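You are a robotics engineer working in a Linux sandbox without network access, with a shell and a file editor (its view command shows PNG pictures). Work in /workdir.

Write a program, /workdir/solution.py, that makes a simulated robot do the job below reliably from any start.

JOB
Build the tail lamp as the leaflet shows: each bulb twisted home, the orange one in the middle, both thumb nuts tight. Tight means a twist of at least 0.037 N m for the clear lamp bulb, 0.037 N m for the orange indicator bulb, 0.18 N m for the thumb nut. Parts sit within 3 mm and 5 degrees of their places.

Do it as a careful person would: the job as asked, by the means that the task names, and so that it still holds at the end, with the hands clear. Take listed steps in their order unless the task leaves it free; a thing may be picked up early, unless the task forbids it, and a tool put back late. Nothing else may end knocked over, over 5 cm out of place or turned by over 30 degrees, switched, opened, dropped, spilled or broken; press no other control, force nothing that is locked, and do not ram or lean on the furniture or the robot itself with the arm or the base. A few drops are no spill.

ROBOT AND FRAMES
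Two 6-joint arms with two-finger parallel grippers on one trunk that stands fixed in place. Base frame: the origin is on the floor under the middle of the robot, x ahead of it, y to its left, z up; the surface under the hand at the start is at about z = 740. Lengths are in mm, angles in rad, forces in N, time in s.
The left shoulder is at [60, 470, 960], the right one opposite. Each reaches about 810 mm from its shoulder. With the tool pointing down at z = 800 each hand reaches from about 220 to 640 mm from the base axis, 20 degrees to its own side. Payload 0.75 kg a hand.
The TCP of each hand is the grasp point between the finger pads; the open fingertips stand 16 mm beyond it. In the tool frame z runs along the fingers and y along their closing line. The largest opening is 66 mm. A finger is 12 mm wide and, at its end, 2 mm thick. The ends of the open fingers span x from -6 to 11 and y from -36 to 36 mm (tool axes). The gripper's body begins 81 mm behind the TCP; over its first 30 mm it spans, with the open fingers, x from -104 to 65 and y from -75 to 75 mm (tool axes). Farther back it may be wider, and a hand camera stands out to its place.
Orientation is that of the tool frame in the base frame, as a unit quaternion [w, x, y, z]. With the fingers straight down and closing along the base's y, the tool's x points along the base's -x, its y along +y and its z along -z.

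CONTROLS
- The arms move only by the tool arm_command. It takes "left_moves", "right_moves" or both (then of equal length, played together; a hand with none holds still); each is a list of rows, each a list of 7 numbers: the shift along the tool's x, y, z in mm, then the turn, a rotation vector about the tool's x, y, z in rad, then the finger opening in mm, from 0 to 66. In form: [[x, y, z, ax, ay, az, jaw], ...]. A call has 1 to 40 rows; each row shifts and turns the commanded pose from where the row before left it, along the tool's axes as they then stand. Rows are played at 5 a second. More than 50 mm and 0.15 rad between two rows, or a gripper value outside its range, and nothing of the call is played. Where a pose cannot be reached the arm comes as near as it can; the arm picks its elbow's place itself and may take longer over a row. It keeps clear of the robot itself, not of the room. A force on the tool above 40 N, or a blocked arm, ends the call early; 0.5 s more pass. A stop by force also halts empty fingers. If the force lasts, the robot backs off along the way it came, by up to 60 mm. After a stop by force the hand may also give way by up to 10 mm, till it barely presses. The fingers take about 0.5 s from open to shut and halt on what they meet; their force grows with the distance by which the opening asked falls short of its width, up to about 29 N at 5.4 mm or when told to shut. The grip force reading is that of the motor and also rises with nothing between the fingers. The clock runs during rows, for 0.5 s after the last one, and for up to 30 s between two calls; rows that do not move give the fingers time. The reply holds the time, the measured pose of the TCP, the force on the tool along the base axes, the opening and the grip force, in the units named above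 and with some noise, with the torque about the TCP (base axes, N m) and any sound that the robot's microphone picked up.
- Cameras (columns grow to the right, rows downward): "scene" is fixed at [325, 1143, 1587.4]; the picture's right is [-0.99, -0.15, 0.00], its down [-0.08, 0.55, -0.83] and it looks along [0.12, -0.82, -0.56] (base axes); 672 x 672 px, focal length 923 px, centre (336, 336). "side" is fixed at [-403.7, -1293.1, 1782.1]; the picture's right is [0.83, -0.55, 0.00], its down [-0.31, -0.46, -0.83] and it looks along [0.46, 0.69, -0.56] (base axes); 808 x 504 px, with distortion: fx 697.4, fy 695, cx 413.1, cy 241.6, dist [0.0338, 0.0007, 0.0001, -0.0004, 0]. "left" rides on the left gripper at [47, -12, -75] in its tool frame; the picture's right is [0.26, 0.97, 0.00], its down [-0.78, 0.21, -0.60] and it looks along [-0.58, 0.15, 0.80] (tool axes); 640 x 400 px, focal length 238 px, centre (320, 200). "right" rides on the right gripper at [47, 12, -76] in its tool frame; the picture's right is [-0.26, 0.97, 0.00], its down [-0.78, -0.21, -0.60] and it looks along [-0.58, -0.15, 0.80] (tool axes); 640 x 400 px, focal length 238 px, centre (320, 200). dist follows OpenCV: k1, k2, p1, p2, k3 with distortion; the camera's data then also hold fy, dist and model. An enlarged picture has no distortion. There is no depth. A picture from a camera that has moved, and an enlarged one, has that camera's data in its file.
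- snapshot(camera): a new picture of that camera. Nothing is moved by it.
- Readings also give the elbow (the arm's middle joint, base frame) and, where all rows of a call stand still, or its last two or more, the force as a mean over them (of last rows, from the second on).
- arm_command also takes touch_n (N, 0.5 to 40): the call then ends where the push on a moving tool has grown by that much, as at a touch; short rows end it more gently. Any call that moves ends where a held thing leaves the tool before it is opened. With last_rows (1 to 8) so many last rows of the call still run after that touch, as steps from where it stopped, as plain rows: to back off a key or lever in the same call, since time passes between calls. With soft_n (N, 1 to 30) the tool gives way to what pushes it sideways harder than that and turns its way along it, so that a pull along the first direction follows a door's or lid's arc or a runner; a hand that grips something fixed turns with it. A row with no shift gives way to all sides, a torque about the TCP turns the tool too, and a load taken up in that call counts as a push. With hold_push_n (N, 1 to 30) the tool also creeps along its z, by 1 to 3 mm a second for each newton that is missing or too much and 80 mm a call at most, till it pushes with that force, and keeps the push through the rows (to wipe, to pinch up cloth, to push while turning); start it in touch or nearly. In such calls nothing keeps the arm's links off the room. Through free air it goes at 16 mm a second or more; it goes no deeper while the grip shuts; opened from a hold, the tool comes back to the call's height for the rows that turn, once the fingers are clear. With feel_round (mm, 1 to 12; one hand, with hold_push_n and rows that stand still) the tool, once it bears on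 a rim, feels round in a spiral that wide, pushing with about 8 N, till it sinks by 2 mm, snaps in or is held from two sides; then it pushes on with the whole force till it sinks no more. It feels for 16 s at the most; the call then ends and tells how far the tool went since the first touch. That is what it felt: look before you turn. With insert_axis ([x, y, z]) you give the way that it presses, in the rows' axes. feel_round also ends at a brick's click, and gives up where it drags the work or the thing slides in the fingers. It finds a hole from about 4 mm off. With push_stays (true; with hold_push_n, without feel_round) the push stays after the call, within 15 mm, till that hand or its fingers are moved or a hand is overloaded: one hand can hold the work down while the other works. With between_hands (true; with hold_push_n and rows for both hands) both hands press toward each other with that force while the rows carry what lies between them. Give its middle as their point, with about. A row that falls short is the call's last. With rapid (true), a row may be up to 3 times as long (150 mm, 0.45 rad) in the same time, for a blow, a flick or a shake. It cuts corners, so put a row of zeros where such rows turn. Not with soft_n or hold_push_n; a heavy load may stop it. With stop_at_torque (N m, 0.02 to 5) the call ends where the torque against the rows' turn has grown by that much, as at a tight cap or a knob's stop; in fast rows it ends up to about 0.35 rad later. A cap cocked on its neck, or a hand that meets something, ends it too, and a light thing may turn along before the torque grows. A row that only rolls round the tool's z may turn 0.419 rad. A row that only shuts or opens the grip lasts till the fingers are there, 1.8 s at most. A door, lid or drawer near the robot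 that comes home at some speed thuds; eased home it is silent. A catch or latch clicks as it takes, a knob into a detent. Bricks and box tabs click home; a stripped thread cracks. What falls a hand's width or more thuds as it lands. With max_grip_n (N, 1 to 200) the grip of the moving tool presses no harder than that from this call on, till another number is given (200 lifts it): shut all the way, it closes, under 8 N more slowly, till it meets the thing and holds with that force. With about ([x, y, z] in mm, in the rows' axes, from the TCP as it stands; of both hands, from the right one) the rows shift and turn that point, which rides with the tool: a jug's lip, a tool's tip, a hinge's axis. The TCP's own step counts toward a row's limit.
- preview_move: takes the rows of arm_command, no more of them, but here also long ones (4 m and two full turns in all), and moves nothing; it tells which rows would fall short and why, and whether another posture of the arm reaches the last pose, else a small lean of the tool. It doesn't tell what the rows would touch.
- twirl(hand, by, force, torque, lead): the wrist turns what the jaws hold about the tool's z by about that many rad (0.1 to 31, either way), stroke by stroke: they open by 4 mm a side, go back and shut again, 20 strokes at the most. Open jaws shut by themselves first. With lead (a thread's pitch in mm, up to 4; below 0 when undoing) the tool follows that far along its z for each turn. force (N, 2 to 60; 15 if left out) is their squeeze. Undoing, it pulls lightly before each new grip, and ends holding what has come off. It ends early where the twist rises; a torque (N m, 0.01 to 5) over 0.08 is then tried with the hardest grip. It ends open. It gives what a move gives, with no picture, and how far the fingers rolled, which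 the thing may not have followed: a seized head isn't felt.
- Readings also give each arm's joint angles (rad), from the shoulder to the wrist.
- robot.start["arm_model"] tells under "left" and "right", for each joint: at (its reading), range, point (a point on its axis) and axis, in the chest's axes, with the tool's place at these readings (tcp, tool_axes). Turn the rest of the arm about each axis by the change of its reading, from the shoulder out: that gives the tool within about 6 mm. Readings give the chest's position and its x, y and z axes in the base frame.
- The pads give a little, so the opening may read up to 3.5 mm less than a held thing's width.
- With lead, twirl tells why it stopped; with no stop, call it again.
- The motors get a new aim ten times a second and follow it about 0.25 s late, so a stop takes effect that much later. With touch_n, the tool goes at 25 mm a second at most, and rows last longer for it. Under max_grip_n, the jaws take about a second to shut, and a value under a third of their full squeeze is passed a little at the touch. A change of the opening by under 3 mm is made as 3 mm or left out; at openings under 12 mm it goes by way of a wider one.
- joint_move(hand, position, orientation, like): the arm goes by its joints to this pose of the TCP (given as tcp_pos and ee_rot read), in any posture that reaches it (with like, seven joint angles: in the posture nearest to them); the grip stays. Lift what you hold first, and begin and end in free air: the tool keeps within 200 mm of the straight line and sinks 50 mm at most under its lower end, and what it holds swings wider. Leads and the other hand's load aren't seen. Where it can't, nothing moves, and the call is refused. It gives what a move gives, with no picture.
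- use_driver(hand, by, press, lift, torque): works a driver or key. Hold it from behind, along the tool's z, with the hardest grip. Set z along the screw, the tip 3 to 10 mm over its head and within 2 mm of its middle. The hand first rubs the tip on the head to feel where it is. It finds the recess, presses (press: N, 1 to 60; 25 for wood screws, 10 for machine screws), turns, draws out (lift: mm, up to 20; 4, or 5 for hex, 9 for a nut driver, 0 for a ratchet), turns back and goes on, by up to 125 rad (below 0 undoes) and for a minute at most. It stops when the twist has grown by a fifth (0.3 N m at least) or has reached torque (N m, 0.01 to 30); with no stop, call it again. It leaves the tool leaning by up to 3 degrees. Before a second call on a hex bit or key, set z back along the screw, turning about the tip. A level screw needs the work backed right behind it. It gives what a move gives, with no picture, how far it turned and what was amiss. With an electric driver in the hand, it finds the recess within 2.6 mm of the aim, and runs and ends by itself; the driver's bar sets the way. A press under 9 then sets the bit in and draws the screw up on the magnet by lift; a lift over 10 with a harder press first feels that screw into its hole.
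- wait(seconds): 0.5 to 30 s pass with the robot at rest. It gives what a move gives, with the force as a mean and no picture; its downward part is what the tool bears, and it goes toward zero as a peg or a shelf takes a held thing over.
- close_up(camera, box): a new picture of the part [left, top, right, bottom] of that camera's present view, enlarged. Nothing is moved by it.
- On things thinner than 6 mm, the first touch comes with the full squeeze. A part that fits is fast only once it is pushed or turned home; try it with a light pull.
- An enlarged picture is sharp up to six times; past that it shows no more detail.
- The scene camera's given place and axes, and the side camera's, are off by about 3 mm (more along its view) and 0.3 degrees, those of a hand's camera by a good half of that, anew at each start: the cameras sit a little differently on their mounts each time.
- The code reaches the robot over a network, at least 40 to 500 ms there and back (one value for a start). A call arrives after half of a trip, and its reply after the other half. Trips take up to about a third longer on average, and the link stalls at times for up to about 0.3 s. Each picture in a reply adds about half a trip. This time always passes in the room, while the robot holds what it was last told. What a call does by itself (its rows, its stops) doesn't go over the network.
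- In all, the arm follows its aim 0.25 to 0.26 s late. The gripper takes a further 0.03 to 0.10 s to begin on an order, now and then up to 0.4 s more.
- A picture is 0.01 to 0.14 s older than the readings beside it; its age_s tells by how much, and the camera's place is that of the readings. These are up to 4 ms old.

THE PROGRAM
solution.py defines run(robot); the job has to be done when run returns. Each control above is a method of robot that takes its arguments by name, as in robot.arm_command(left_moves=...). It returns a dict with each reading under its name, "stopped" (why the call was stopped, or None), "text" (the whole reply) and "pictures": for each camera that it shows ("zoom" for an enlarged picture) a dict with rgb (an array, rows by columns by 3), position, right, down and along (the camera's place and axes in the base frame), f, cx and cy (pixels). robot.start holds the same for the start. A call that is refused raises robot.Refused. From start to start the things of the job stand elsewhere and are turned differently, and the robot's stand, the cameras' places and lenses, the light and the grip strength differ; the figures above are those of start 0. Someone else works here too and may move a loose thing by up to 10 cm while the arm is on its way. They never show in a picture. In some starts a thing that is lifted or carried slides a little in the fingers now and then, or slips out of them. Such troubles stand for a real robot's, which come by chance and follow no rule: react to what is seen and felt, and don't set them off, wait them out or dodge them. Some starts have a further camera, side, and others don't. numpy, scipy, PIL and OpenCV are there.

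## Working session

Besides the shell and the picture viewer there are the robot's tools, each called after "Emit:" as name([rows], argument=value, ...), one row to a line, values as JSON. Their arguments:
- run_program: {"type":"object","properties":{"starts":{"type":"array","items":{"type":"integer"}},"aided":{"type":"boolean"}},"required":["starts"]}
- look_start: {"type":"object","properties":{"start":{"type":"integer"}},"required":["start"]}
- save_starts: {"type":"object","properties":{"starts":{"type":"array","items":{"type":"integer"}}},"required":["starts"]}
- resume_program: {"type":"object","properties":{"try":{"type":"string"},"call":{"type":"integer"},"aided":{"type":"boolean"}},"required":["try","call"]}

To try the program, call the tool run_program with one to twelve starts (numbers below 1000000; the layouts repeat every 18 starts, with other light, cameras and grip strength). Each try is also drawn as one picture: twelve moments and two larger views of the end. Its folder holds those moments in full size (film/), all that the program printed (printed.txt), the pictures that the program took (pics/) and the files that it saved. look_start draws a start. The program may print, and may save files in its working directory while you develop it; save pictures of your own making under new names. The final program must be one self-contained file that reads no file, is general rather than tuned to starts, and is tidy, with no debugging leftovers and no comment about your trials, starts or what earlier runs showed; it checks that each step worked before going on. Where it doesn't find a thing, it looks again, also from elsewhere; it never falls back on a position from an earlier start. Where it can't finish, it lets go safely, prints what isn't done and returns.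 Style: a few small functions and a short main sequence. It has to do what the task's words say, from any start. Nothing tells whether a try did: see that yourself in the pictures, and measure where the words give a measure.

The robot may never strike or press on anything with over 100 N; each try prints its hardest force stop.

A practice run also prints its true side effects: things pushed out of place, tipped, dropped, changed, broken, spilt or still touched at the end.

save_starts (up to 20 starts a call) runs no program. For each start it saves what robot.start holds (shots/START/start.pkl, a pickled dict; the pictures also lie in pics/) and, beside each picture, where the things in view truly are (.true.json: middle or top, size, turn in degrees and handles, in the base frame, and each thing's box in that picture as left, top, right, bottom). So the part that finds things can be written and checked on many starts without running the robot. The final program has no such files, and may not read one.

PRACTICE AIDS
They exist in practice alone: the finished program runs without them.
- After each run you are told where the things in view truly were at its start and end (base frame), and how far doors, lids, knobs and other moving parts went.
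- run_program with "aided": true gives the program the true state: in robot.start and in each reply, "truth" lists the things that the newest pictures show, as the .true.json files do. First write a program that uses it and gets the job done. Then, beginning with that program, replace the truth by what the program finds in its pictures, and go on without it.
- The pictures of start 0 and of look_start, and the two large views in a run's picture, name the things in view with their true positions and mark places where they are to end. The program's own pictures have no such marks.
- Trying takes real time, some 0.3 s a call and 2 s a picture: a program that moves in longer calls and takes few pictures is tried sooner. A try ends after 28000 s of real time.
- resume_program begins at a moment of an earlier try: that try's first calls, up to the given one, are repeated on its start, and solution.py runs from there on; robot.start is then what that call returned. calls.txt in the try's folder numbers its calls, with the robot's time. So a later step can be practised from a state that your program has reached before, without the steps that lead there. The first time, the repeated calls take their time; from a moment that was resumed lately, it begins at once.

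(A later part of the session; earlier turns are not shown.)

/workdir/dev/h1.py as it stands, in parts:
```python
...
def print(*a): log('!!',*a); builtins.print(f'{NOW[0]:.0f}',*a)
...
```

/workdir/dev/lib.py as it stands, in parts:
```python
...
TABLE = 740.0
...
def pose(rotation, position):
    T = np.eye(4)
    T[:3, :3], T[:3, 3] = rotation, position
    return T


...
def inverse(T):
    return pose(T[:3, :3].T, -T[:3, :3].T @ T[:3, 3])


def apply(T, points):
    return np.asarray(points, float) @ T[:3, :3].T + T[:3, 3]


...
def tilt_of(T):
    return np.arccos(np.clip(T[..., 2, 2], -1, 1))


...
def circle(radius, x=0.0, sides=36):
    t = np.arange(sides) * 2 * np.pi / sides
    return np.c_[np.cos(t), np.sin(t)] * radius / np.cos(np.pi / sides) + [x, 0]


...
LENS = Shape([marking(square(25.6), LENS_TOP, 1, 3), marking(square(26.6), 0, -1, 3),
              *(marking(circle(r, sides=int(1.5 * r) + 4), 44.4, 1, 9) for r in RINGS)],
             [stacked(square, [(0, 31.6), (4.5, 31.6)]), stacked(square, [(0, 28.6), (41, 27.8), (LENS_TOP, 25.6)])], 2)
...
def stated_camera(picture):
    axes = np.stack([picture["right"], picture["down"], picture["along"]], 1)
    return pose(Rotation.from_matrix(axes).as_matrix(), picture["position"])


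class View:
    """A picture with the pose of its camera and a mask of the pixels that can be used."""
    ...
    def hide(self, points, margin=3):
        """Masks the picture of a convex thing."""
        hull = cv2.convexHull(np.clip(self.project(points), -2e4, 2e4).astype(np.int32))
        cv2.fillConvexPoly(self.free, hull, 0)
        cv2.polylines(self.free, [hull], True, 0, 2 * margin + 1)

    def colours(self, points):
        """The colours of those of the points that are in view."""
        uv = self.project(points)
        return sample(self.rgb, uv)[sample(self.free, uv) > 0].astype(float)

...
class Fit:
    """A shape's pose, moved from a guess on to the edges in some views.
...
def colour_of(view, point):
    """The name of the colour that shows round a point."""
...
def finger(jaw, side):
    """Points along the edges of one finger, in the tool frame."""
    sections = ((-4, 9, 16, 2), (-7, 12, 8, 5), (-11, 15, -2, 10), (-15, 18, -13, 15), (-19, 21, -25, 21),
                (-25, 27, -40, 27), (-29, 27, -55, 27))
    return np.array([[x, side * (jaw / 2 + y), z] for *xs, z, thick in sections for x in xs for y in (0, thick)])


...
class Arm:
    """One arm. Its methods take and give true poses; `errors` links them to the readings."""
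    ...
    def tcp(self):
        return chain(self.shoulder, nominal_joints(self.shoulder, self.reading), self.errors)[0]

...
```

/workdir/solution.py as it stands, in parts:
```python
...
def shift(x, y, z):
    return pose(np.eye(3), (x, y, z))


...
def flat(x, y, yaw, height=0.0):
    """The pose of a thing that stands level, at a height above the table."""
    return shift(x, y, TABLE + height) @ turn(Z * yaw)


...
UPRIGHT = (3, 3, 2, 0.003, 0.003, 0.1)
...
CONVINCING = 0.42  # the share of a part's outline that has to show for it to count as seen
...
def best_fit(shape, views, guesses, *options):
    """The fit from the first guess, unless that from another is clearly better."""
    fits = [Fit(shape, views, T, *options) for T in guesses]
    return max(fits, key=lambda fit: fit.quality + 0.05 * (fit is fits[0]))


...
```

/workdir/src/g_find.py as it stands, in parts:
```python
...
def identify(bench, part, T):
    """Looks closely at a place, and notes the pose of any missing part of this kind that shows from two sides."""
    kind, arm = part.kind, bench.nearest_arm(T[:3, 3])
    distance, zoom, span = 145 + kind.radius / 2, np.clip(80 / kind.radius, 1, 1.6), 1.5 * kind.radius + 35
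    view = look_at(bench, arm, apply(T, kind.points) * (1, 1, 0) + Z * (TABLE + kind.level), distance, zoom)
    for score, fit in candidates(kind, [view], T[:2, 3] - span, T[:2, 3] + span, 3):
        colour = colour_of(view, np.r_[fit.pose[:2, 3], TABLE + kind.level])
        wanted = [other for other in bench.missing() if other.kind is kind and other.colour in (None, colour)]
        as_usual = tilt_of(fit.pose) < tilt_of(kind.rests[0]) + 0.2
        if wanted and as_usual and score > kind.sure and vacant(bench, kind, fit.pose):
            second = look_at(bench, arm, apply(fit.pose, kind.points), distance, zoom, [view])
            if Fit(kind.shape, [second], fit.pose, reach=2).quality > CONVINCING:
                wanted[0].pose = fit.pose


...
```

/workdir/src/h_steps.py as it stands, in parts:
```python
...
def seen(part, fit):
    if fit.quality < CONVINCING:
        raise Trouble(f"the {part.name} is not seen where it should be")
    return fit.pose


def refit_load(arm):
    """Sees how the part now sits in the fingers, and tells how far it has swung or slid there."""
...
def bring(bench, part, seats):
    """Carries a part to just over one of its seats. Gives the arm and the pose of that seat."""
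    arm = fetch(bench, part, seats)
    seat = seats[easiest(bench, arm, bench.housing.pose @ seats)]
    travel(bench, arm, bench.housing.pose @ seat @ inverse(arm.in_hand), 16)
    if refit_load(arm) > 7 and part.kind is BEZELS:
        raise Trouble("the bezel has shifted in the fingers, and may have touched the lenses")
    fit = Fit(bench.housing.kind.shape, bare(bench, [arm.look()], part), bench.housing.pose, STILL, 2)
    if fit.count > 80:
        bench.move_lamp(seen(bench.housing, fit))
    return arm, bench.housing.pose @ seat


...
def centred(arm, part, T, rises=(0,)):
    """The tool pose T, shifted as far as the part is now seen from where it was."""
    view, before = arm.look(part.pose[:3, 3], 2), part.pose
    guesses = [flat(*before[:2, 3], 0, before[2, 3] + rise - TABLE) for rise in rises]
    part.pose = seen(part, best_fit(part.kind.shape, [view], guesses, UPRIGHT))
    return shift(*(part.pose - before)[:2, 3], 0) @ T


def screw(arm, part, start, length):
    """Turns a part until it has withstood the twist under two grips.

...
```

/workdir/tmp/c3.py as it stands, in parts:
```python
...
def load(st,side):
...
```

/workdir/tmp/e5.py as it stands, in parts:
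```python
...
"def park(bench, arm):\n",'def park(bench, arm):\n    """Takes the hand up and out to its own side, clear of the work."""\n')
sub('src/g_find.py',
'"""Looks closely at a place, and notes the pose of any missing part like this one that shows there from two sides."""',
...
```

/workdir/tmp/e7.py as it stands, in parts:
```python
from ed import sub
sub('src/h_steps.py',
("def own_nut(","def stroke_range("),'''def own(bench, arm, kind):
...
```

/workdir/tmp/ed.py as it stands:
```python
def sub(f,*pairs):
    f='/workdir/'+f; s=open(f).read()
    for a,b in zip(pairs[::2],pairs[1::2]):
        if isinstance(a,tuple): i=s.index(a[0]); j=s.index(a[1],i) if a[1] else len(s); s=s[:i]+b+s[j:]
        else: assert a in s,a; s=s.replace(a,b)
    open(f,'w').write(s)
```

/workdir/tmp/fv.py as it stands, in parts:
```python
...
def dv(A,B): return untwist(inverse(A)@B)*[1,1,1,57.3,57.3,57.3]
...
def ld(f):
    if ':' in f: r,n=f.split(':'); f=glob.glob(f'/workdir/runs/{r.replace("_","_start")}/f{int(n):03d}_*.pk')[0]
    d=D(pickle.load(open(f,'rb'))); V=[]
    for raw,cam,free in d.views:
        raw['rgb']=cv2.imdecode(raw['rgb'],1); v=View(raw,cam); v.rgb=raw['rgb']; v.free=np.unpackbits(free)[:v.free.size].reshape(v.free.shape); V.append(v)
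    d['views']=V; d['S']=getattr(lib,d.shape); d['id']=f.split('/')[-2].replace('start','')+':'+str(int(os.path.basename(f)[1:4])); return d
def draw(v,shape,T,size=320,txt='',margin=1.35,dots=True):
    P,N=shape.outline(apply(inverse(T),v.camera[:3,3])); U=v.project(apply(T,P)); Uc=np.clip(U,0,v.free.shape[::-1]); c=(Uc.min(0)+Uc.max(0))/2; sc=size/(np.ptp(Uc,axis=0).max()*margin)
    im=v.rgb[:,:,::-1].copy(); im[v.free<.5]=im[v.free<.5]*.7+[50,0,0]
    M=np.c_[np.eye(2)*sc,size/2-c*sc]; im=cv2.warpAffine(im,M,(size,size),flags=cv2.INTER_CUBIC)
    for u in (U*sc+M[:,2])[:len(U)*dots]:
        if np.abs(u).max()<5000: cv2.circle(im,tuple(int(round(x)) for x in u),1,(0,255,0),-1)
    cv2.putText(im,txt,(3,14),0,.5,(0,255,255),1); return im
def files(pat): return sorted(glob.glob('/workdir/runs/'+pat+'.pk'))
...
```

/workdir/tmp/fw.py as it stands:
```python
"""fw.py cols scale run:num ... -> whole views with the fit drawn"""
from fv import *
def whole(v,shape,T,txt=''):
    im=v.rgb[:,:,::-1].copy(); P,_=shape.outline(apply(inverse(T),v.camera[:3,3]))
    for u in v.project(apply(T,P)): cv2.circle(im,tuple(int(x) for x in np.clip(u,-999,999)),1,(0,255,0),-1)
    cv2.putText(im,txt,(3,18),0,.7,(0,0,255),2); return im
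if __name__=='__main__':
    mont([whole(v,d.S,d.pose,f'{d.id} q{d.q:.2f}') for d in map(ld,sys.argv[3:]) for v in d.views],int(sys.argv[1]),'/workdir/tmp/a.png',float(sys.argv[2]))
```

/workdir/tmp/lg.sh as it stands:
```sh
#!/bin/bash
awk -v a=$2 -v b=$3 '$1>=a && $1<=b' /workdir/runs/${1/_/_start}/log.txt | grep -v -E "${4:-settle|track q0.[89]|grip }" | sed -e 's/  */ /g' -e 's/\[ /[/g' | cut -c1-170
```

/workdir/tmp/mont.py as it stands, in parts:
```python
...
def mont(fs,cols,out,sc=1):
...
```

```bash
cd /workdir && tmp/lg.sh 052_504771 1380 1625 | tail -32; tmp/lg.sh 052_100317 1440 2030 | head -90
```

```text
 1381 cand LENSES [379.8 389.4] 0.45/0.77 0.05/0.32 0.01/0.05 #70
 1386 plan left q [-0.3 0.6 1.9 0. 0.8 -0. ] lean 9.0 None
 1392 pick orange lens q0.75 n297 at [380.4 389.1 739.4] d [0.6 -0.2 -0.1 -0. -0.1 0. ] true [380. 393. 762.] y80 t0 #71
 1401 refit_load orange lens q0.81 n259 at [377.4 389.2 769.5] d [0. -0.3 0.6 0.2 -0.4 0.1] true [377. 392. 792.] y80 t0 #72
 1407 refit_load orange lens q0.79 n254 at [364.9 33.4 819. ] d [-0.2 0.3 0. -0.2 0.2 0. ] true [367. 36. 842.] y161 t0 #73
 1426 shove 5x [-0. 0.2] [-1.3 -1.7 -1. 0.2] Fz -0.5
 1438 sits orange lens q0.73 n565 at [361.4 28.3 755.6] d [0.4 0.6 -0.7 -0.2 -0.2 0.5] true [364. 32. 778.] y162 t0 #75
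 1438 home True [0.1 -0.2 -0.5] t0
 1440 == 9 mount the clear lens (call 728) 224MB
 1446 cand LENSES [522.2 260.6] 0.48/0.86 0.03/0.22 0.02/0.20 #76
 1456 cand LENSES [535.9 266.6] 0.05/0.36 0.01/0.12 0.01/0.10 #77
 1459 cand LENSES [520.4 260.6] 0.07/0.34 0.03/0.26 0.00/0.01 #78
 1462 cand LENSES [465.7 334.4] 0.00/0.02 0.00/0.02 0.00/0.01 #79
 1465 cand LENSES [513.2 258.9] 0.06/0.30 0.02/0.18 0.00/0.01 #80
 1468 cand LENSES [390.6 97.3] 0.05/0.25 0.02/0.10 0.02/0.09 #81
 1472 cand LENSES [521.4 262.1] 0.06/0.46 0.03/0.19 0.02/0.11 #82
 1620 cand LENSES [522.4 260.6] 0.50/0.83 0.02/0.19 0.01/0.09 #83
 1458 track q0.76 n88 d [-0.3 0.2 0.1 0. 0.1 -0.2] true [251. 138. 763.] y-92 t0 #80
 1458 sits red lens q0.85 n660 at [253.6 202.4 755.5] d [-0.5 0.4 -0.3 0. -0.3 0. ] true [253. 198. 778.] y88 t0 #81
 1458 home True [0.1 0.2 -0.5] t0
 1467 track q0.54 n51 d [0. 0.2 0. -0. 0. 0.2] true [251. 138. 763.] y-92 t0 #82
 1476 sits orange lens q0.78 n607 at [251. 134.6 755.8] d [-0.3 -0.2 -0.1 -0.4 -0.1 0. ] true [250. 129. 778.] y178 t0 #84
 1476 home True [-0.4 0.9 -0.2] t0
 1489 sits clear lens q0.65 n506 at [248.7 66. 754.9] d [0. -0.5 -0.8 -0.6 -0.4 0.6] true [248. 61. 778.] y-92 t0 #86
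 1489 home True [-0.1 -0.2 -0.8] t1
 1489 plan left q [-0.9 1.2 0.7 0.4 0.8 2.2] lean 27.0 None
 1496 pick bezel q0.85 n228 at [482.6 -33.1 739.1] d [-0.3 -0.1 -0.5 -0.1 0. -0. ] true [481. -39. 744.] y-104 t0 #87
 1510 ~~ stopped in row 6 (left hand): the held thing left the tool; the commanded pose is now the measured one 
 1510 !! mount the bezel: the bezel slipped out of the fingers
 1570 fallen bezel True q0.85 n1235 at [482.8 -33. 743.4] t0 true [481. -39. 744.] y-101 t0 #89
 1570 confirm q0.90 n772 at [482.4 -32.9 743.4] t0 #90
 1592 sits red lens q0.81 n628 at [253.2 202.6 755.3] d [-0.6 -0.5 -0.7 -0.3 -0. -0. ] true [253. 198. 778.] y88 t0 #92
 1592 home True [-0.2 0.6 -0.7] t0
 1602 sits orange lens q0.73 n570 at [250.8 134.2 755.5] d [0.1 -0.5 -0.3 -0.5 -0.3 -0.1] true [250. 129. 778.] y178 t0 #94
 1602 home True [-0.5 -0. -0.3] t1
 1611 sits clear lens q0.64 n498 at [248.7 66.1 755.1] d [0.4 -0.4 -0.5 -0.9 -0.4 0.5] true [248. 61. 778.] y-92 t0 #96
 1611 home True [-0.4 -0.2 -0.6] t1
 1611 plan left q [-0.9 1.3 0.7 0.4 0.9 -1. ] lean 27.0 None
 1618 pick bezel q0.93 n315 at [482.6 -32.9 739.3] d [-0.1 0.2 -1.1 -0.1 -0.1 -0.1] true [481. -39. 744.] y-101 t0 #97
 1627 refit_load bezel q0.79 n197 at [481.1 -30.9 761.3] d [-0.6 0.3 0.4 0.2 -0.2 -0.1] true [480. -37. 767.] y-101 t1 #98
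 1632 !! mount the bezel: TEST DROP at [455.7 -9.4 782.6]
 1690 fallen bezel True q0.89 n1344 at [478.6 -24.3 743.6] t0 true [477. -30. 744.] y-103 t0 #100
 1690 confirm q0.85 n748 at [478.3 -24.3 743.9] t0 #101
 1709 sits red lens q0.80 n619 at [253.7 202.6 755.5] d [-0.9 -0. -0.6 0.3 -0.3 0.2] true [253. 198. 778.] y88 t0 #103
 1709 home True [0.1 0.5 -0.5] t0
 1720 sits orange lens q0.75 n581 at [250.4 134.4 755.6] d [0. -1. -0.2 -1.2 -0.2 -0. ] true [250. 129. 778.] y178 t0 #105
 1720 home True [-0.9 0.6 -0.2] t1
 1730 sits clear lens q0.63 n486 at [248.9 65.9 755. ] d [0.2 -0.2 -0.5 -0.7 -0.5 0.4] true [248. 61. 778.] y-92 t0 #107
 1730 home True [-0.1 -0.4 -0.4] t1
 1730 plan left q [-0.9 1.3 0.6 0.2 1. 2.4] lean 18.0 None
 1738 pick bezel q0.76 n249 at [479. -24. 739.5] d [-0.4 0.6 -0.9 -0. 0.2 0.1] true [477. -30. 744.] y-103 t0 #108
 1746 refit_load bezel q0.86 n252 at [477. -22.4 759.2] d [-1. -0.5 -1.2 0.3 0. -0.1] true [475. -29. 765.] y-103 t0 #109
 1756 refit_load bezel q0.77 n226 at [255.2 131.6 825.4] d [0. 0.6 -2.3 0.9 2. 0.3] true [254. 127. 831.] y88 t3 #110
 1756 !! mount the bezel: the bezel has shifted in the fingers, and may have touched the lenses
 1779 lower 13x [1.1 -0.9 0.1 -0.2 -0.4 0. ] Fz 0.6 q [-0.6 1. 1.2 -0.2 1.2 -0.6]
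 1835 fallen bezel True q0.91 n1296 at [402. 210.9 743.3] t0 true [401. 205. 744.] y90 t0 #112
 1835 confirm q0.90 n932 at [402.1 211. 743.2] t0 #113
 1843 track q0.79 n105 d [-0.4 0.2 0.1 0. -0.1 0.1] true [251. 138. 763.] y-92 t0 #114
 1843 sits red lens q0.84 n654 at [253.2 202.6 755.1] d [-0.9 -0.3 -0.9 -0.4 -0.7 0.1] true [253. 198. 778.] y88 t0 #115
 1843 home True [-0.5 0.5 -1. ] t1
 1853 sits orange lens q0.72 n560 at [251.6 135. 755.3] d [-0.6 0. -0.5 0.6 0.4 -0.1] true [250. 129. 778.] y178 t0 #117
 1853 home True [0.2 1.1 -0.7] t1
 1863 sits clear lens q0.64 n495 at [249.1 65.8 755.4] d [0.4 -0.1 -0.4 -0.5 -0.8 0.5] true [248. 61. 778.] y-92 t0 #119
 1863 home True [0. -0.6 -0.7] t1
 1863 plan left q [-0.5 0.8 1.5 -0.1 1. -0.5] lean 9.0 None
 1871 pick bezel q0.78 n259 at [401.7 210.9 739.3] d [-0.2 0.4 -0.8 0. -0.1 -0. ] true [401. 205. 744.] y90 t0 #120
 1882 refit_load bezel q0.89 n185 at [401.4 211.5 768.2] d [0.6 0.9 0.1 0.4 0.3 -0. ] true [401. 206. 774.] y90 t0 #121
 1895 refit_load bezel q0.89 n197 at [255.6 134.9 824.8] d [-1.9 0.4 -3.1 0.2 -2.4 0. ] true [255. 130. 830.] y-92 t4 #122
 1895 !! mount the bezel: the bezel has shifted in the fingers, and may have touched the lenses
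 1912 lower 9x [0.3 -1.1 0.9 -0.4 0. 0.4] Fz 5.0 q [-0.8 0.7 1.6 0.2 0.7 2.1]
 1971 fallen bezel True q0.91 n1419 at [368.7 212.1 743.8] t0 true [368. 207. 744.] y-91 t0 #124
 1971 confirm q0.88 n795 at [368.7 212.1 743.7] t0 #125
 1982 sits red lens q0.74 n576 at [254.5 203.2 755.7] d [-1.4 0.9 -0.6 1.3 0.4 -0.1] true [253. 198. 778.] y88 t0 #127
 1982 home True [0.9 1.3 -0.7] t1
 1992 track q0.78 n120 d [0.1 -0.1 0.1 0. -0.1 -0. ] true [251. 138. 763.] y-92 t0 #128
 1992 sits orange lens q0.77 n597 at [251.1 134.7 755.6] d [-0.5 -0.4 -0.6 -0.3 0.1 -0. ] true [250. 129. 778.] y178 t0 #129
 1992 home True [-0.3 0.7 -0.7] t0
 2001 sits clear lens q0.63 n489 at [249.2 66.2 755.3] d [0.1 -0.1 -0.9 -0.3 -0.3 0.4] true [248. 61. 778.] y-92 t0 #131
 2001 home True [-0.1 -0.3 -1. ] t0
 2001 plan left q [-0.6 0.8 1.6 -0.1 0.9 -0.5] lean 9.0 None
 2006 pick bezel q0.72 n246 at [368.5 212.2 739.4] d [-0.1 -0.2 -1. 0. 0.1 0.1] true [368. 207. 744.] y-91 t0 #132
 2016 refit_load bezel q0.90 n186 at [366.9 214.7 767.4] d [-0.2 0.1 -0.2 0.3 -0.6 -0.1] true [366. 209. 773.] y-91 t0 #133
 2021 refit_load bezel q0.88 n181 at [255.4 133.2 829.1] d [-0. 0.1 0.1 -0.2 -0.1 -0.1] true [254. 128. 834.] y-91 t2 #134
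```

```bash
cd /workdir/tmp && cat > c1.py <<'E'
from fv import *
for n in (76,83,90):
    d=ld(f'052_504771:{n}'); v=d.views[0]; p=np.r_[d.pose[:2,3],TABLE+42]
    c=v.colours(p+np.c_[circle(8,sides=12),np.zeros(12)])
    print(n,colour_of(v,p),np.median(c,0),tilt_of(d.pose),v.camera[:3,3],d.pose[:3,3])
E
python3 c1.py; python3 fw.py 3 0.7 052_504771:76 052_504771:83 052_504771:90 052_504771:77 052_504771:78 052_504771:82
```

```text
76 clear [159.  167.5 168. ] 0.00026793575442155687 [516.4 258.9 950.8] [522.2 260.6 739.7]
83 clear [163.5 171.  174. ] 0.00018744248995486762 [518.1 262.8 952.1] [522.4 260.6 739.8]
90 clear [159. 168. 168.] 0.00019968696884395742 [517.9 259.1 953. ] [522.5 260.6 739.7]
```

View /workdir/tmp/a.png

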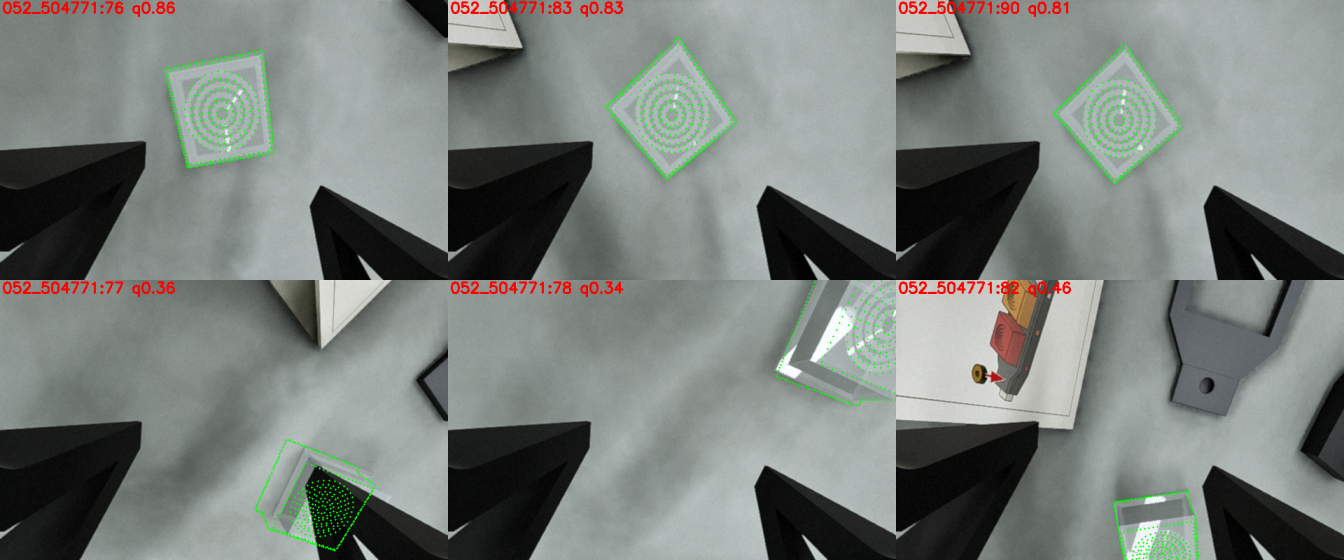

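```bash
cd /workdir && ls runs/052_start504771/pics | wc -l; awk '$0 ~ /^ *7(2[89]|3[0-9]) /' runs/052_start504771/calls.txt | cut -c1-160; head -3 runs/052_start504771/calls.txt | cut -c1-200; ls runs/052_start504771/pics | sed -n '1,6p;300,330p'
```

```text
858
728 1440.4 s wait
729 1445.8 s arm_command
730 1446.0 s close_up
731 1449.9 s arm_command
732 1450.1 s close_up
733 1455.7 s arm_command
734 1455.9 s close_up
735 1459.0 s arm_command
736 1459.2 s close_up
737 1462.3 s arm_command
738 1462.5 s close_up
739 1465.3 s arm_command
1 6.5 s arm_command
2 13.5 s arm_command
3 13.7 s close_up
000_left.json
000_left.png
000_right.json
000_right.png
000_scene.json
000_scene.png
1395_zoom.png
1398_zoom.json
1398_zoom.png
139_left.json
139_left.png
1401_zoom.json
1401_zoom.png
1403_zoom.json
1403_zoom.png
1413_zoom.json
1413_zoom.png
1421_left.json
1421_left.png
1422_left.json
1422_left.png
1424_left.json
1424_left.png
1425_left.json
1425_left.png
1429_right.json
1429_right.png
1430_zoom.json
1430_zoom.png
1432_right.json
1432_right.png
1433_zoom.json
1433_zoom.png
1435_right.json
1435_right.png
1436_zoom.json
1436_zoom.png
```

```bash
cd /workdir/tmp && cat > c2.py <<'E'
from fv import *
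import json
run='/workdir/runs/052_start504771/'
st=pickle.load(open(run+'step9.pkl','rb'))
arm=Arm.__new__(Arm); arm.__dict__.update(st['arms'][0]); arm.load=None; arm.width=66
def view(n):
    p=json.load(open(run+f'pics/{n}_zoom.json')); p['rgb']=cv2.imread(run+f'pics/{n}_zoom.png')[:,:,::-1].copy()
    arm.reading=stated_camera(p)@inverse(arm.mount); v=View(p,arm.tcp@arm.eye)
    for s in(-1,1): v.hide(apply(arm.tcp,finger(66,s)),6)
    return v
T=ld('052_504771:76').pose
ims=[]
for n in (730,732):
    v=view(n); f=Fit(LENS,[v],T,reach=2); print(n,f.quality,f.count,dv(T,f.pose),v.camera[:3,3]); ims+=[draw(v,LENS,f.pose,500),draw(v,LENS,f.pose,500,dots=False)]
mont(ims[2:],2,'/workdir/tmp/a.png')
E
python3 c2.py
```

```text
Traceback (most recent call last):
  File "/workdir/tmp/c2.py", line 14, in <module>
    v=view(n); f=Fit(LENS,[v],T,reach=2); print(n,f.quality,f.count,dv(T,f.pose),v.camera[:3,3]); ims+=[draw(v,LENS,f.pose,500),draw(v,LENS,f.pose,500,dots=False)]
  File "/workdir/tmp/c2.py", line 7, in view
    p=json.load(open(run+f'pics/{n}_zoom.json')); p['rgb']=cv2.imread(run+f'pics/{n}_zoom.png')[:,:,::-1].copy()
                ~~~~^^^^^^^^^^^^^^^^^^^^^^^^^^^
FileNotFoundError: [Errno 2] No such file or directory: '/workdir/runs/052_start504771/pics/730_zoom.json'
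```

View /workdir/tmp/a.png

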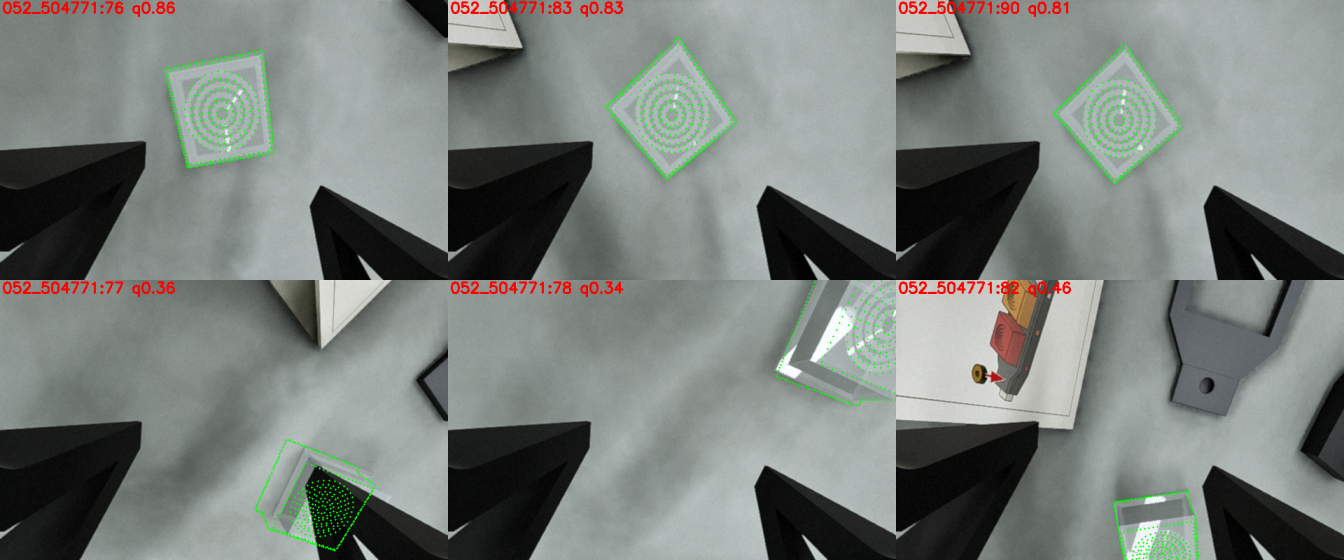

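```bash
cd /workdir/tmp && python3 - <<'E'
import json,glob,re,numpy as np
fs=sorted(glob.glob('/workdir/runs/052_start504771/pics/*_zoom.json'),key=lambda f:int(f.split('/')[-1].split('_')[0]))
for f in fs:
    n=int(f.split('/')[-1].split('_')[0])
    if 690<n<760: p=json.load(open(f)); print(n,np.round(p['position']),p['f'])
E
```

```text
703 [381.  89. 949.] 494.9
706 [277.  26. 907.] 494.9
710 [310. 292. 949.] 380.1
712 [258. 190. 880.] 380.1
714 [302. 303. 908.] 314.7
721 [303. 306. 892.] 314.7
724 [346. -53. 925.] 314.7
741 [338. -36. 950.] 362.7
744 [214. -36. 891.] 362.0
747 [374. 385. 950.] 380.1
750 [379. 272. 879.] 380.1
753 [346. 383. 901.] 314.7
759 [345. 386. 888.] 314.7
```

```bash
cd /workdir/tmp && python3 - <<'E'
import json,glob,re,numpy as np
fs=sorted(glob.glob('/workdir/runs/052_start504771/pics/*_zoom.json'),key=lambda f:int(f.split('/')[-1].split('_')[0]))
ns=[int(f.split('/')[-1].split('_')[0]) for f in fs]
k=[i for i,f in enumerate(fs) if np.linalg.norm(np.array(json.load(open(f))['position'])-(516,259,951))<20 and ns[i]>760]
s=open('c2.py').read().replace('(730,732)',str(tuple(ns[i+1] for i in k))).replace('ims[2:],2','ims[1::2],3').replace('500','420')
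open('c2.py','w').write(s)
E
python3 c2.py
```

```text
789 0.40076256540709665 388 [-0.  -0.3 -0.2  0.   0.  -0.1] [421.6 203.4 873.1]
890 0.40615035289605167 389 [-0.2 -0.3 -0.2 -0.   0.  -0. ] [421.3 201.7 877.3]
917 0.6303618200930264 391 [ 0.4  0.1 -0.4 -0.1  0.  -0. ] [464.7 157.8 879.2]
```

View /workdir/tmp/a.png

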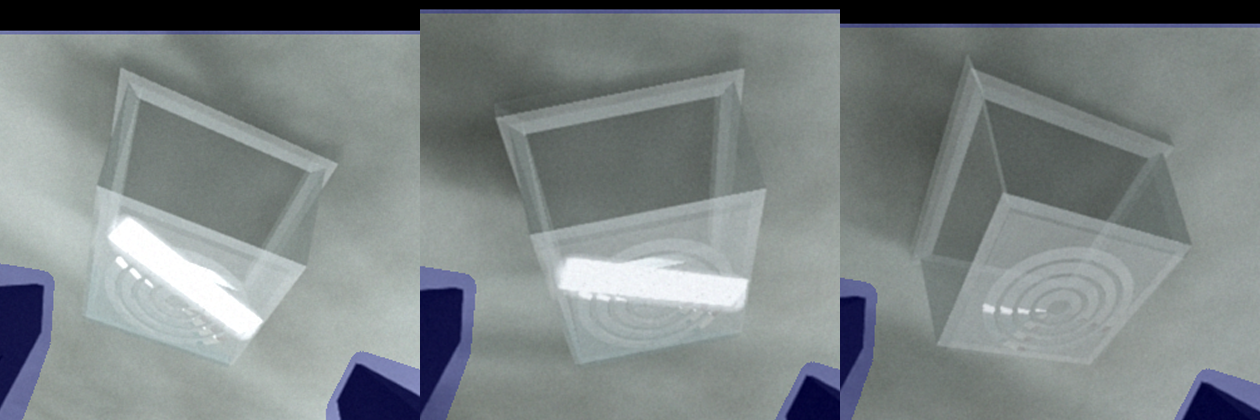

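```bash
cd /workdir/tmp && cp -r ../src src_052 && cat > e8.py <<'E'
from ed import sub
sub('src/g_find.py',"reach=2).quality > CONVINCING:\n                wanted","reach=2).quality > CONVINCING - max(fit.quality - 0.72, 0):\n                wanted")
sub('src/h_steps.py',"refit_load(arm) > 7 and","refit_load(arm) > 12 and",
"""    guesses = [flat(*before[:2, 3], 0, before[2, 3] + rise - TABLE) for rise in rises]
    part.pose = seen(part, best_fit(part.kind.shape, [view], guesses, UPRIGHT))
""","""    guesses = [flat(*before[:2, 3], 0, before[2, 3] + rise - TABLE) for rise in rises]
    fit = best_fit(part.kind.shape, [view], guesses, UPRIGHT)
    if fit.quality < CONVINCING + 0.1:
        guesses += [shift(x, y, 0) @ T for T in guesses for x, y in circle(5, sides=8)]
        fit = best_fit(part.kind.shape, [view], guesses, UPRIGHT)
    part.pose = seen(part, fit)
""")
E
python3 e8.py && cd .. && dev/mk.sh dev/h1.py && cd tmp && cat > c3.py <<'E'
from fv import *
for f in files('05[012]*/f*_centred_*'):
    d=pickle.load(open(f,'rb'))
    if d['q']<0.52:
        d=ld(f); T=d.guess
        fit=best_fit(d.S,d.views,[T]+[shift(x,y,0)@T for x,y in circle(5,sides=8)],UPRIGHT)
        print(d.id,d.shape,round(d.q,2),'->',round(fit.quality,2),dv(d.pose,fit.pose)[:3])
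E
python3 c3.py; awk 'length>120' ../src/*.py; grep -c "TEST DROP" ../solution.py
```

```text
050_231186:222 NUT 0.23 -> 0.84 [ 4.2  1.  -1.6]
050_485602:127 BULB 0.52 -> 0.59 [ 1.6  0.5 -2.2]
050_531767:108 BULB 0.49 -> 0.49 [0. 0. 0.]
051_227017:153 NUT 0.29 -> 0.81 [-8.8 -0.4  0.9]
051_687498:38 BULB 0.47 -> 0.47 [0. 0. 0.]
052_682780:50 BULB 0.5 -> 0.65 [-1.1  1.6 -2.4]
052_682780:139 NUT 0.26 -> 0.86 [ 4.1 -0.1 -2.1]
052_682780:145 NUT 0.28 -> 0.84 [ 4.4 -0.2 -1. ]
052_682780:151 NUT 0.29 -> 0.79 [ 3.5  0.1 -2.1]
0
```

```bash
cd /workdir && python3 - <<'E'
import random
random.seed(20270101)
for rep in range(3):
    L=list(range(18)); random.shuffle(L)
    s=[random.randrange(3000,55000)*18+l for l in L]
    print(s,L)
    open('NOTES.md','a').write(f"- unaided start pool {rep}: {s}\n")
E
```

```text
[346729, 257704, 237674, 200192, 413432, 683970, 119945, 593086, 919243, 292977, 506687, 648309, 850626, 237144, 118378, 59415, 756151, 700127] [13, 16, 2, 14, 8, 6, 11, 4, 1, 9, 5, 3, 0, 12, 10, 15, 7, 17]
[875615, 655903, 247468, 739107, 625932, 180777, 360664, 564668, 461805, 757813, 652440, 902807, 757688, 342511, 682715, 137720, 362112, 342316] [5, 1, 4, 9, 0, 3, 16, 8, 15, 13, 12, 17, 14, 7, 11, 2, 6, 10]
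[702357, 666380, 718110, 345538, 203425, 335806, 771889, 305227, 631292, 571109, 501105, 132916, 661022, 738459, 989130, 181709, 275789, 718764] [15, 2, 0, 10, 7, 16, 13, 1, 14, 5, 3, 4, 8, 9, 12, 17, 11, 6]
```

Emit:
run_program(starts=[346729,257704,237674,200192,413432,683970,119945,593086,919243])

```text
start 346729: the program ran to its end; ended at 2718 s after 1358 calls; force stops 0; side effects: none; picture: runs/053_start346729/film.png
truly, at the start (base frame, mm): lamp housing middle [365.0, 19.0, 763.0], turned 80.0 degrees; red lens middle [236.0, 176.0, 762.0], turned 76.0 degrees; orange lens middle [326.0, 375.0, 762.0], turned -172.0 degrees; clear lens middle [356.0, 253.0, 762.0], turned -4.0 degrees; lamp bezel middle [490.0, -13.0, 744.0], turned -89.0 degrees; clear lamp bulb middle [252.0, -68.0, 751.0], turned 131.0 degrees; orange indicator bulb middle [223.0, -365.0, 751.0], turned -130.0 degrees; clear lamp bulb middle [432.0, -346.0, 751.0], turned -86.0 degrees; thumb nut middle [413.0, -256.0, 748.0], turned 156.0 degrees; thumb nut middle [381.0, -186.0, 748.0], turned 6.0 degrees; bulb block middle [350.0, -340.0, 748.0], turned -90.0 degrees; leaflet middle [724.0, 47.0, 873.0], turned -81.0 degrees
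truly, at the end (base frame, mm): lamp housing middle [353.0, 22.0, 763.0], turned 79.0 degrees; red lens middle [341.0, -37.0, 778.0], turned 169.0 degrees; orange lens middle [354.0, 29.0, 778.0], turned -101.0 degrees; clear lens middle [367.0, 96.0, 778.0], turned -101.0 degrees; lamp bezel middle [354.0, 30.0, 766.0], turned -101.0 degrees; clear lamp bulb middle [367.0, 97.0, 770.0], turned -103.0 degrees; orange indicator bulb middle [354.0, 30.0, 770.0], turned 50.0 degrees; clear lamp bulb middle [341.0, -37.0, 770.0], turned 177.0 degrees; thumb nut middle [328.0, -103.0, 779.0], turned 86.0 degrees; thumb nut middle [380.0, 162.0, 779.0], turned -75.0 degrees; bulb block middle [350.0, -340.0, 748.0], turned -90.0 degrees
1061 mount the clear bulb: the clear bulb does not go into its socket

start 257704: the program ran to its end; ended at 2401 s after 1182 calls; force stops 0; side effects: none; picture: runs/053_start257704/film.png
truly, at the start (base frame, mm): lamp housing middle [301.0, -32.0, 763.0], turned 116.0 degrees; red lens middle [369.0, 195.0, 762.0], turned -87.0 degrees; orange lens middle [259.0, 254.0, 762.0], turned 160.0 degrees; clear lens middle [478.0, 168.0, 762.0], turned -150.0 degrees; lamp bezel middle [513.0, -82.0, 744.0], turned -88.0 degrees; clear lamp bulb middle [436.0, -405.0, 751.0], turned -106.0 degrees; orange indicator bulb middle [252.0, -261.0, 751.0], turned 122.0 degrees; clear lamp bulb middle [411.0, -279.0, 751.0], turned -72.0 degrees; thumb nut middle [240.0, -541.0, 748.0], turned 80.0 degrees; thumb nut middle [287.0, -365.0, 748.0], turned 89.0 degrees; bulb block middle [350.0, -390.0, 748.0], turned -90.0 degrees; leaflet middle [733.0, 20.0, 873.0], turned -91.0 degrees
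truly, at the end (base frame, mm): lamp housing middle [294.0, -33.0, 763.0], turned 108.0 degrees; red lens middle [312.0, -90.0, 778.0], turned -72.0 degrees; orange lens middle [291.0, -25.0, 778.0], turned 18.0 degrees; clear lens middle [270.0, 39.0, 778.0], turned -162.0 degrees; lamp bezel middle [291.0, -26.0, 766.0], turned -72.0 degrees; clear lamp bulb middle [312.0, -90.0, 770.0], turned 38.0 degrees; orange indicator bulb middle [291.0, -25.0, 770.0], turned -103.0 degrees; clear lamp bulb middle [270.0, 39.0, 770.0], turned -127.0 degrees; thumb nut middle [333.0, -153.0, 779.0], turned -172.0 degrees; thumb nut middle [249.0, 103.0, 779.0], turned -33.0 degrees; bulb block middle [350.0, -390.0, 748.0], turned -90.0 degrees

start 237674: the program ran to its end; ended at 2316 s after 1338 calls; force stops 0; side effects: none; picture: runs/053_start237674/film.png
truly, at the start (base frame, mm): lamp housing middle [400.0, 108.0, 763.0], turned -90.0 degrees; red lens middle [557.0, 322.0, 762.0], turned 85.0 degrees; orange lens middle [283.0, 342.0, 762.0], turned -113.0 degrees; clear lens middle [466.0, 426.0, 762.0], turned -12.0 degrees; lamp bezel middle [546.0, 70.0, 744.0], turned -95.0 degrees; clear lamp bulb middle [409.0, -345.0, 751.0], turned -176.0 degrees; orange indicator bulb middle [314.0, -364.0, 751.0], turned -139.0 degrees; clear lamp bulb middle [521.0, -235.0, 751.0], turned 39.0 degrees; thumb nut middle [287.0, 144.0, 748.0], turned -137.0 degrees; thumb nut middle [277.0, -239.0, 748.0], turned 60.0 degrees; bulb block middle [400.0, -190.0, 748.0], turned -90.0 degrees
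truly, at the end (base frame, mm): lamp housing middle [394.0, 116.0, 763.0], turned -95.0 degrees; red lens middle [400.0, 175.0, 778.0], turned -5.0 degrees; orange lens middle [393.0, 108.0, 778.0], turned 175.0 degrees; clear lens middle [386.0, 40.0, 778.0], turned -6.0 degrees; lamp bezel middle [393.0, 108.0, 766.0], turned -96.0 degrees; clear lamp bulb middle [387.0, 40.0, 770.0], turned 172.0 degrees; orange indicator bulb middle [393.0, 108.0, 770.0], turned 108.0 degrees; clear lamp bulb middle [400.0, 176.0, 770.0], turned 125.0 degrees; thumb nut middle [406.0, 242.0, 779.0], turned -156.0 degrees; thumb nut middle [380.0, -26.0, 779.0], turned -24.0 degrees

start 200192: the program ran to its end; ended at 2670 s after 1239 calls; force stops 0; side effects: none; picture: runs/053_start200192/film.png
truly, at the start (base frame, mm): lamp housing middle [429.0, 125.0, 763.0], turned -90.0 degrees; red lens middle [499.0, 376.0, 762.0], turned 7.0 degrees; orange lens middle [413.0, 375.0, 762.0], turned -180.0 degrees; clear lens middle [642.0, 273.0, 762.0], turned -165.0 degrees; lamp bezel middle [622.0, 56.0, 744.0], turned -86.0 degrees; clear lamp bulb middle [321.0, 113.0, 751.0], turned -87.0 degrees; orange indicator bulb middle [330.0, -256.0, 751.0], turned -61.0 degrees; clear lamp bulb middle [527.0, 223.0, 751.0], turned 89.0 degrees; thumb nut middle [302.0, -163.0, 748.0], turned -85.0 degrees; thumb nut middle [528.0, 45.0, 748.0], turned 17.0 degrees; bulb block middle [450.0, -140.0, 748.0], turned -90.0 degrees
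truly, at the end (base frame, mm): lamp housing middle [412.0, 125.0, 763.0], turned -91.0 degrees; red lens middle [413.0, 185.0, 778.0], turned -1.0 degrees; orange lens middle [412.0, 117.0, 778.0], turned -91.0 degrees; clear lens middle [411.0, 49.0, 778.0], turned 89.0 degrees; lamp bezel middle [412.0, 116.0, 766.0], turned -91.0 degrees; clear lamp bulb middle [411.0, 49.0, 770.0], turned 93.0 degrees; orange indicator bulb middle [411.0, 117.0, 770.0], turned 63.0 degrees; clear lamp bulb middle [412.0, 185.0, 770.0], turned 147.0 degrees; thumb nut middle [410.0, -18.0, 779.0], turned 25.0 degrees; thumb nut middle [413.0, 252.0, 779.0], turned 105.0 degrees

start 413432: the program ran to its end; ended at 2319 s after 1235 calls; force stops 0; side effects: none; picture: runs/053_start413432/film.png
truly, at the start (base frame, mm): lamp housing middle [404.0, 37.0, 763.0], turned -87.0 degrees; red lens middle [273.0, 81.0, 762.0], turned -25.0 degrees; orange lens middle [299.0, 367.0, 762.0], turned -176.0 degrees; clear lens middle [523.0, 311.0, 762.0], turned -145.0 degrees; lamp bezel middle [535.0, 64.0, 744.0], turned 100.0 degrees; clear lamp bulb middle [253.0, -165.0, 751.0], turned -151.0 degrees; orange indicator bulb middle [557.0, -161.0, 751.0], turned -5.0 degrees; clear lamp bulb middle [326.0, -200.0, 751.0], turned 58.0 degrees; thumb nut middle [281.0, -27.0, 748.0], turned 121.0 degrees; thumb nut middle [471.0, -177.0, 748.0], turned -129.0 degrees; bulb block middle [400.0, -240.0, 748.0], turned -90.0 degrees; leaflet middle [766.0, 135.0, 873.0], turned -99.0 degrees
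truly, at the end (base frame, mm): lamp housing middle [416.0, 37.0, 763.0], turned -90.0 degrees; red lens middle [416.0, 96.0, 778.0], turned -89.0 degrees; orange lens middle [416.0, 29.0, 778.0], turned -89.0 degrees; clear lens middle [416.0, -39.0, 778.0], turned 91.0 degrees; lamp bezel middle [416.0, 29.0, 766.0], turned 91.0 degrees; clear lamp bulb middle [415.0, 97.0, 770.0], turned 160.0 degrees; clear lamp bulb middle [417.0, -39.0, 770.0], turned 15.0 degrees; thumb nut middle [415.0, 164.0, 779.0], turned -10.0 degrees; thumb nut middle [417.0, -106.0, 779.0], turned 70.0 degrees; bulb block middle [400.0, -240.0, 748.0], turned -90.0 degrees

start 683970: the program ran to its end; ended at 2477 s after 1311 calls; force stops 0; side effects: none; picture: runs/053_start683970/film.png
truly, at the start (base frame, mm): lamp housing middle [450.0, 58.0, 763.0], turned -90.0 degrees; red lens middle [327.0, 176.0, 762.0], turned -98.0 degrees; orange lens middle [312.0, 267.0, 762.0], turned 167.0 degrees; clear lens middle [436.0, 373.0, 762.0], turned 20.0 degrees; lamp bezel middle [563.0, 223.0, 744.0], turned 82.0 degrees; clear lamp bulb middle [347.0, 24.0, 751.0], turned 59.0 degrees; orange indicator bulb middle [377.0, -171.0, 751.0], turned -67.0 degrees; clear lamp bulb middle [580.0, -399.0, 751.0], turned 54.0 degrees; thumb nut middle [607.0, -235.0, 748.0], turned -138.0 degrees; thumb nut middle [520.0, -140.0, 748.0], turned -150.0 degrees; bulb block middle [450.0, -240.0, 748.0], turned -90.0 degrees
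truly, at the end (base frame, mm): lamp housing middle [434.0, 60.0, 763.0], turned -93.0 degrees; red lens middle [437.0, 119.0, 778.0], turned -3.0 degrees; orange lens middle [434.0, 51.0, 778.0], turned -93.0 degrees; clear lens middle [431.0, -16.0, 778.0], turned 177.0 degrees; lamp bezel middle [435.0, 51.0, 766.0], turned 87.0 degrees; clear lamp bulb middle [437.0, 119.0, 770.0], turned 107.0 degrees; orange indicator bulb middle [434.0, 51.0, 770.0], turned 82.0 degrees; clear lamp bulb middle [431.0, -17.0, 770.0], turned 52.0 degrees; thumb nut middle [427.0, -83.0, 779.0], turned -169.0 degrees; thumb nut middle [440.0, 186.0, 779.0], turned -42.0 degrees

start 119945: the program ran to its end; ended at 2757 s after 1464 calls; force stops 0; side effects: none; picture: runs/053_start119945/film.png
truly, at the start (base frame, mm): lamp housing middle [458.0, -41.0, 763.0], turned -93.0 degrees; red lens middle [641.0, 141.0, 762.0], turned -64.0 degrees; orange lens middle [437.0, 190.0, 762.0], turned 4.0 degrees; clear lens middle [527.0, 350.0, 762.0], turned 75.0 degrees; lamp bezel middle [615.0, -82.0, 744.0], turned 96.0 degrees; clear lamp bulb middle [314.0, -85.0, 751.0], turned 123.0 degrees; orange indicator bulb middle [657.0, -311.0, 751.0], turned 2.0 degrees; clear lamp bulb middle [444.0, -234.0, 751.0], turned 139.0 degrees; thumb nut middle [299.0, -170.0, 748.0], turned -88.0 degrees; thumb nut middle [347.0, -286.0, 748.0], turned 153.0 degrees; bulb block middle [450.0, -340.0, 748.0], turned -90.0 degrees
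truly, at the end (base frame, mm): lamp housing middle [460.0, -35.0, 763.0], turned -90.0 degrees; red lens middle [459.0, 24.0, 778.0], turned -90.0 degrees; orange lens middle [459.0, -44.0, 778.0], turned 0.0 degrees; clear lens middle [459.0, -112.0, 778.0], turned 0.0 degrees; lamp bezel middle [459.0, -44.0, 766.0], turned 90.0 degrees; clear lamp bulb middle [459.0, 25.0, 770.0], turned -14.0 degrees; orange indicator bulb middle [460.0, -43.0, 770.0], turned 95.0 degrees; clear lamp bulb middle [460.0, -111.0, 770.0], turned 49.0 degrees; thumb nut middle [459.0, 92.0, 779.0], turned 13.0 degrees; thumb nut middle [460.0, -178.0, 779.0], turned 35.0 degrees; bulb block middle [450.0, -340.0, 748.0], turned -90.0 degrees
715 mount the orange bulb: the orange bulb does not go into its socket
1644 mount the bezel: the bezel does not sit in its place

start 593086: the program ran to its end; ended at 2342 s after 1232 calls; force stops 0; side effects: none; picture: runs/053_start593086/film.png
truly, at the start (base frame, mm): lamp housing middle [418.0, 12.0, 763.0], turned 93.0 degrees; red lens middle [355.0, 321.0, 762.0], turned -31.0 degrees; orange lens middle [288.0, 198.0, 762.0], turned -22.0 degrees; clear lens middle [552.0, 239.0, 762.0], turned -155.0 degrees; lamp bezel middle [537.0, 16.0, 744.0], turned -86.0 degrees; clear lamp bulb middle [559.0, -226.0, 751.0], turned -50.0 degrees; orange indicator bulb middle [294.0, -217.0, 751.0], turned 92.0 degrees; clear lamp bulb middle [543.0, -299.0, 751.0], turned -108.0 degrees; thumb nut middle [300.0, -420.0, 748.0], turned 44.0 degrees; thumb nut middle [274.0, -81.0, 748.0], turned -150.0 degrees; bulb block middle [400.0, -290.0, 748.0], turned -90.0 degrees
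truly, at the end (base frame, mm): lamp housing middle [401.0, 13.0, 763.0], turned 94.0 degrees; red lens middle [405.0, -46.0, 778.0], turned 94.0 degrees; orange lens middle [400.0, 22.0, 778.0], turned -176.0 degrees; clear lens middle [396.0, 89.0, 778.0], turned 94.0 degrees; lamp bezel middle [400.0, 22.0, 766.0], turned -86.0 degrees; clear lamp bulb middle [396.0, 90.0, 770.0], turned 130.0 degrees; orange indicator bulb middle [400.0, 22.0, 770.0], turned 105.0 degrees; clear lamp bulb middle [405.0, -46.0, 770.0], turned -151.0 degrees; thumb nut middle [409.0, -113.0, 779.0], turned 162.0 degrees; thumb nut middle [391.0, 157.0, 779.0], turned -80.0 degrees; bulb block middle [400.0, -290.0, 748.0], turned -90.0 degrees

start 919243: the program ran to its end; ended at 2389 s after 1329 calls; force stops 0; side effects: none; picture: runs/053_start919243/film.png
truly, at the start (base frame, mm): lamp housing middle [490.0, 88.0, 763.0], turned -81.0 degrees; red lens middle [354.0, 427.0, 762.0], turned 93.0 degrees; orange lens middle [366.0, 192.0, 762.0], turned 92.0 degrees; clear lens middle [513.0, 346.0, 762.0], turned 177.0 degrees; lamp bezel middle [638.0, 225.0, 744.0], turned -101.0 degrees; clear lamp bulb middle [380.0, -270.0, 751.0], turned -121.0 degrees; orange indicator bulb middle [562.0, -259.0, 751.0], turned -36.0 degrees; clear lamp bulb middle [323.0, -134.0, 751.0], turned -149.0 degrees; thumb nut middle [289.0, -54.0, 748.0], turned 82.0 degrees; thumb nut middle [381.0, 14.0, 748.0], turned 34.0 degrees; bulb block middle [450.0, -240.0, 748.0], turned -90.0 degrees
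truly, at the end (base frame, mm): lamp housing middle [490.0, 96.0, 763.0], turned -86.0 degrees; red lens middle [486.0, 155.0, 778.0], turned -176.0 degrees; orange lens middle [490.0, 88.0, 778.0], turned -86.0 degrees; clear lens middle [494.0, 20.0, 778.0], turned -177.0 degrees; lamp bezel middle [490.0, 87.0, 766.0], turned -86.0 degrees; clear lamp bulb middle [494.0, 20.0, 770.0], turned 140.0 degrees; orange indicator bulb middle [490.0, 88.0, 770.0], turned 74.0 degrees; clear lamp bulb middle [486.0, 156.0, 770.0], turned 112.0 degrees; thumb nut middle [499.0, -47.0, 779.0], turned -47.0 degrees; thumb nut middle [482.0, 222.0, 779.0], turned -28.0 degrees; bulb block middle [450.0, -240.0, 748.0], turned -90.0 degrees
```

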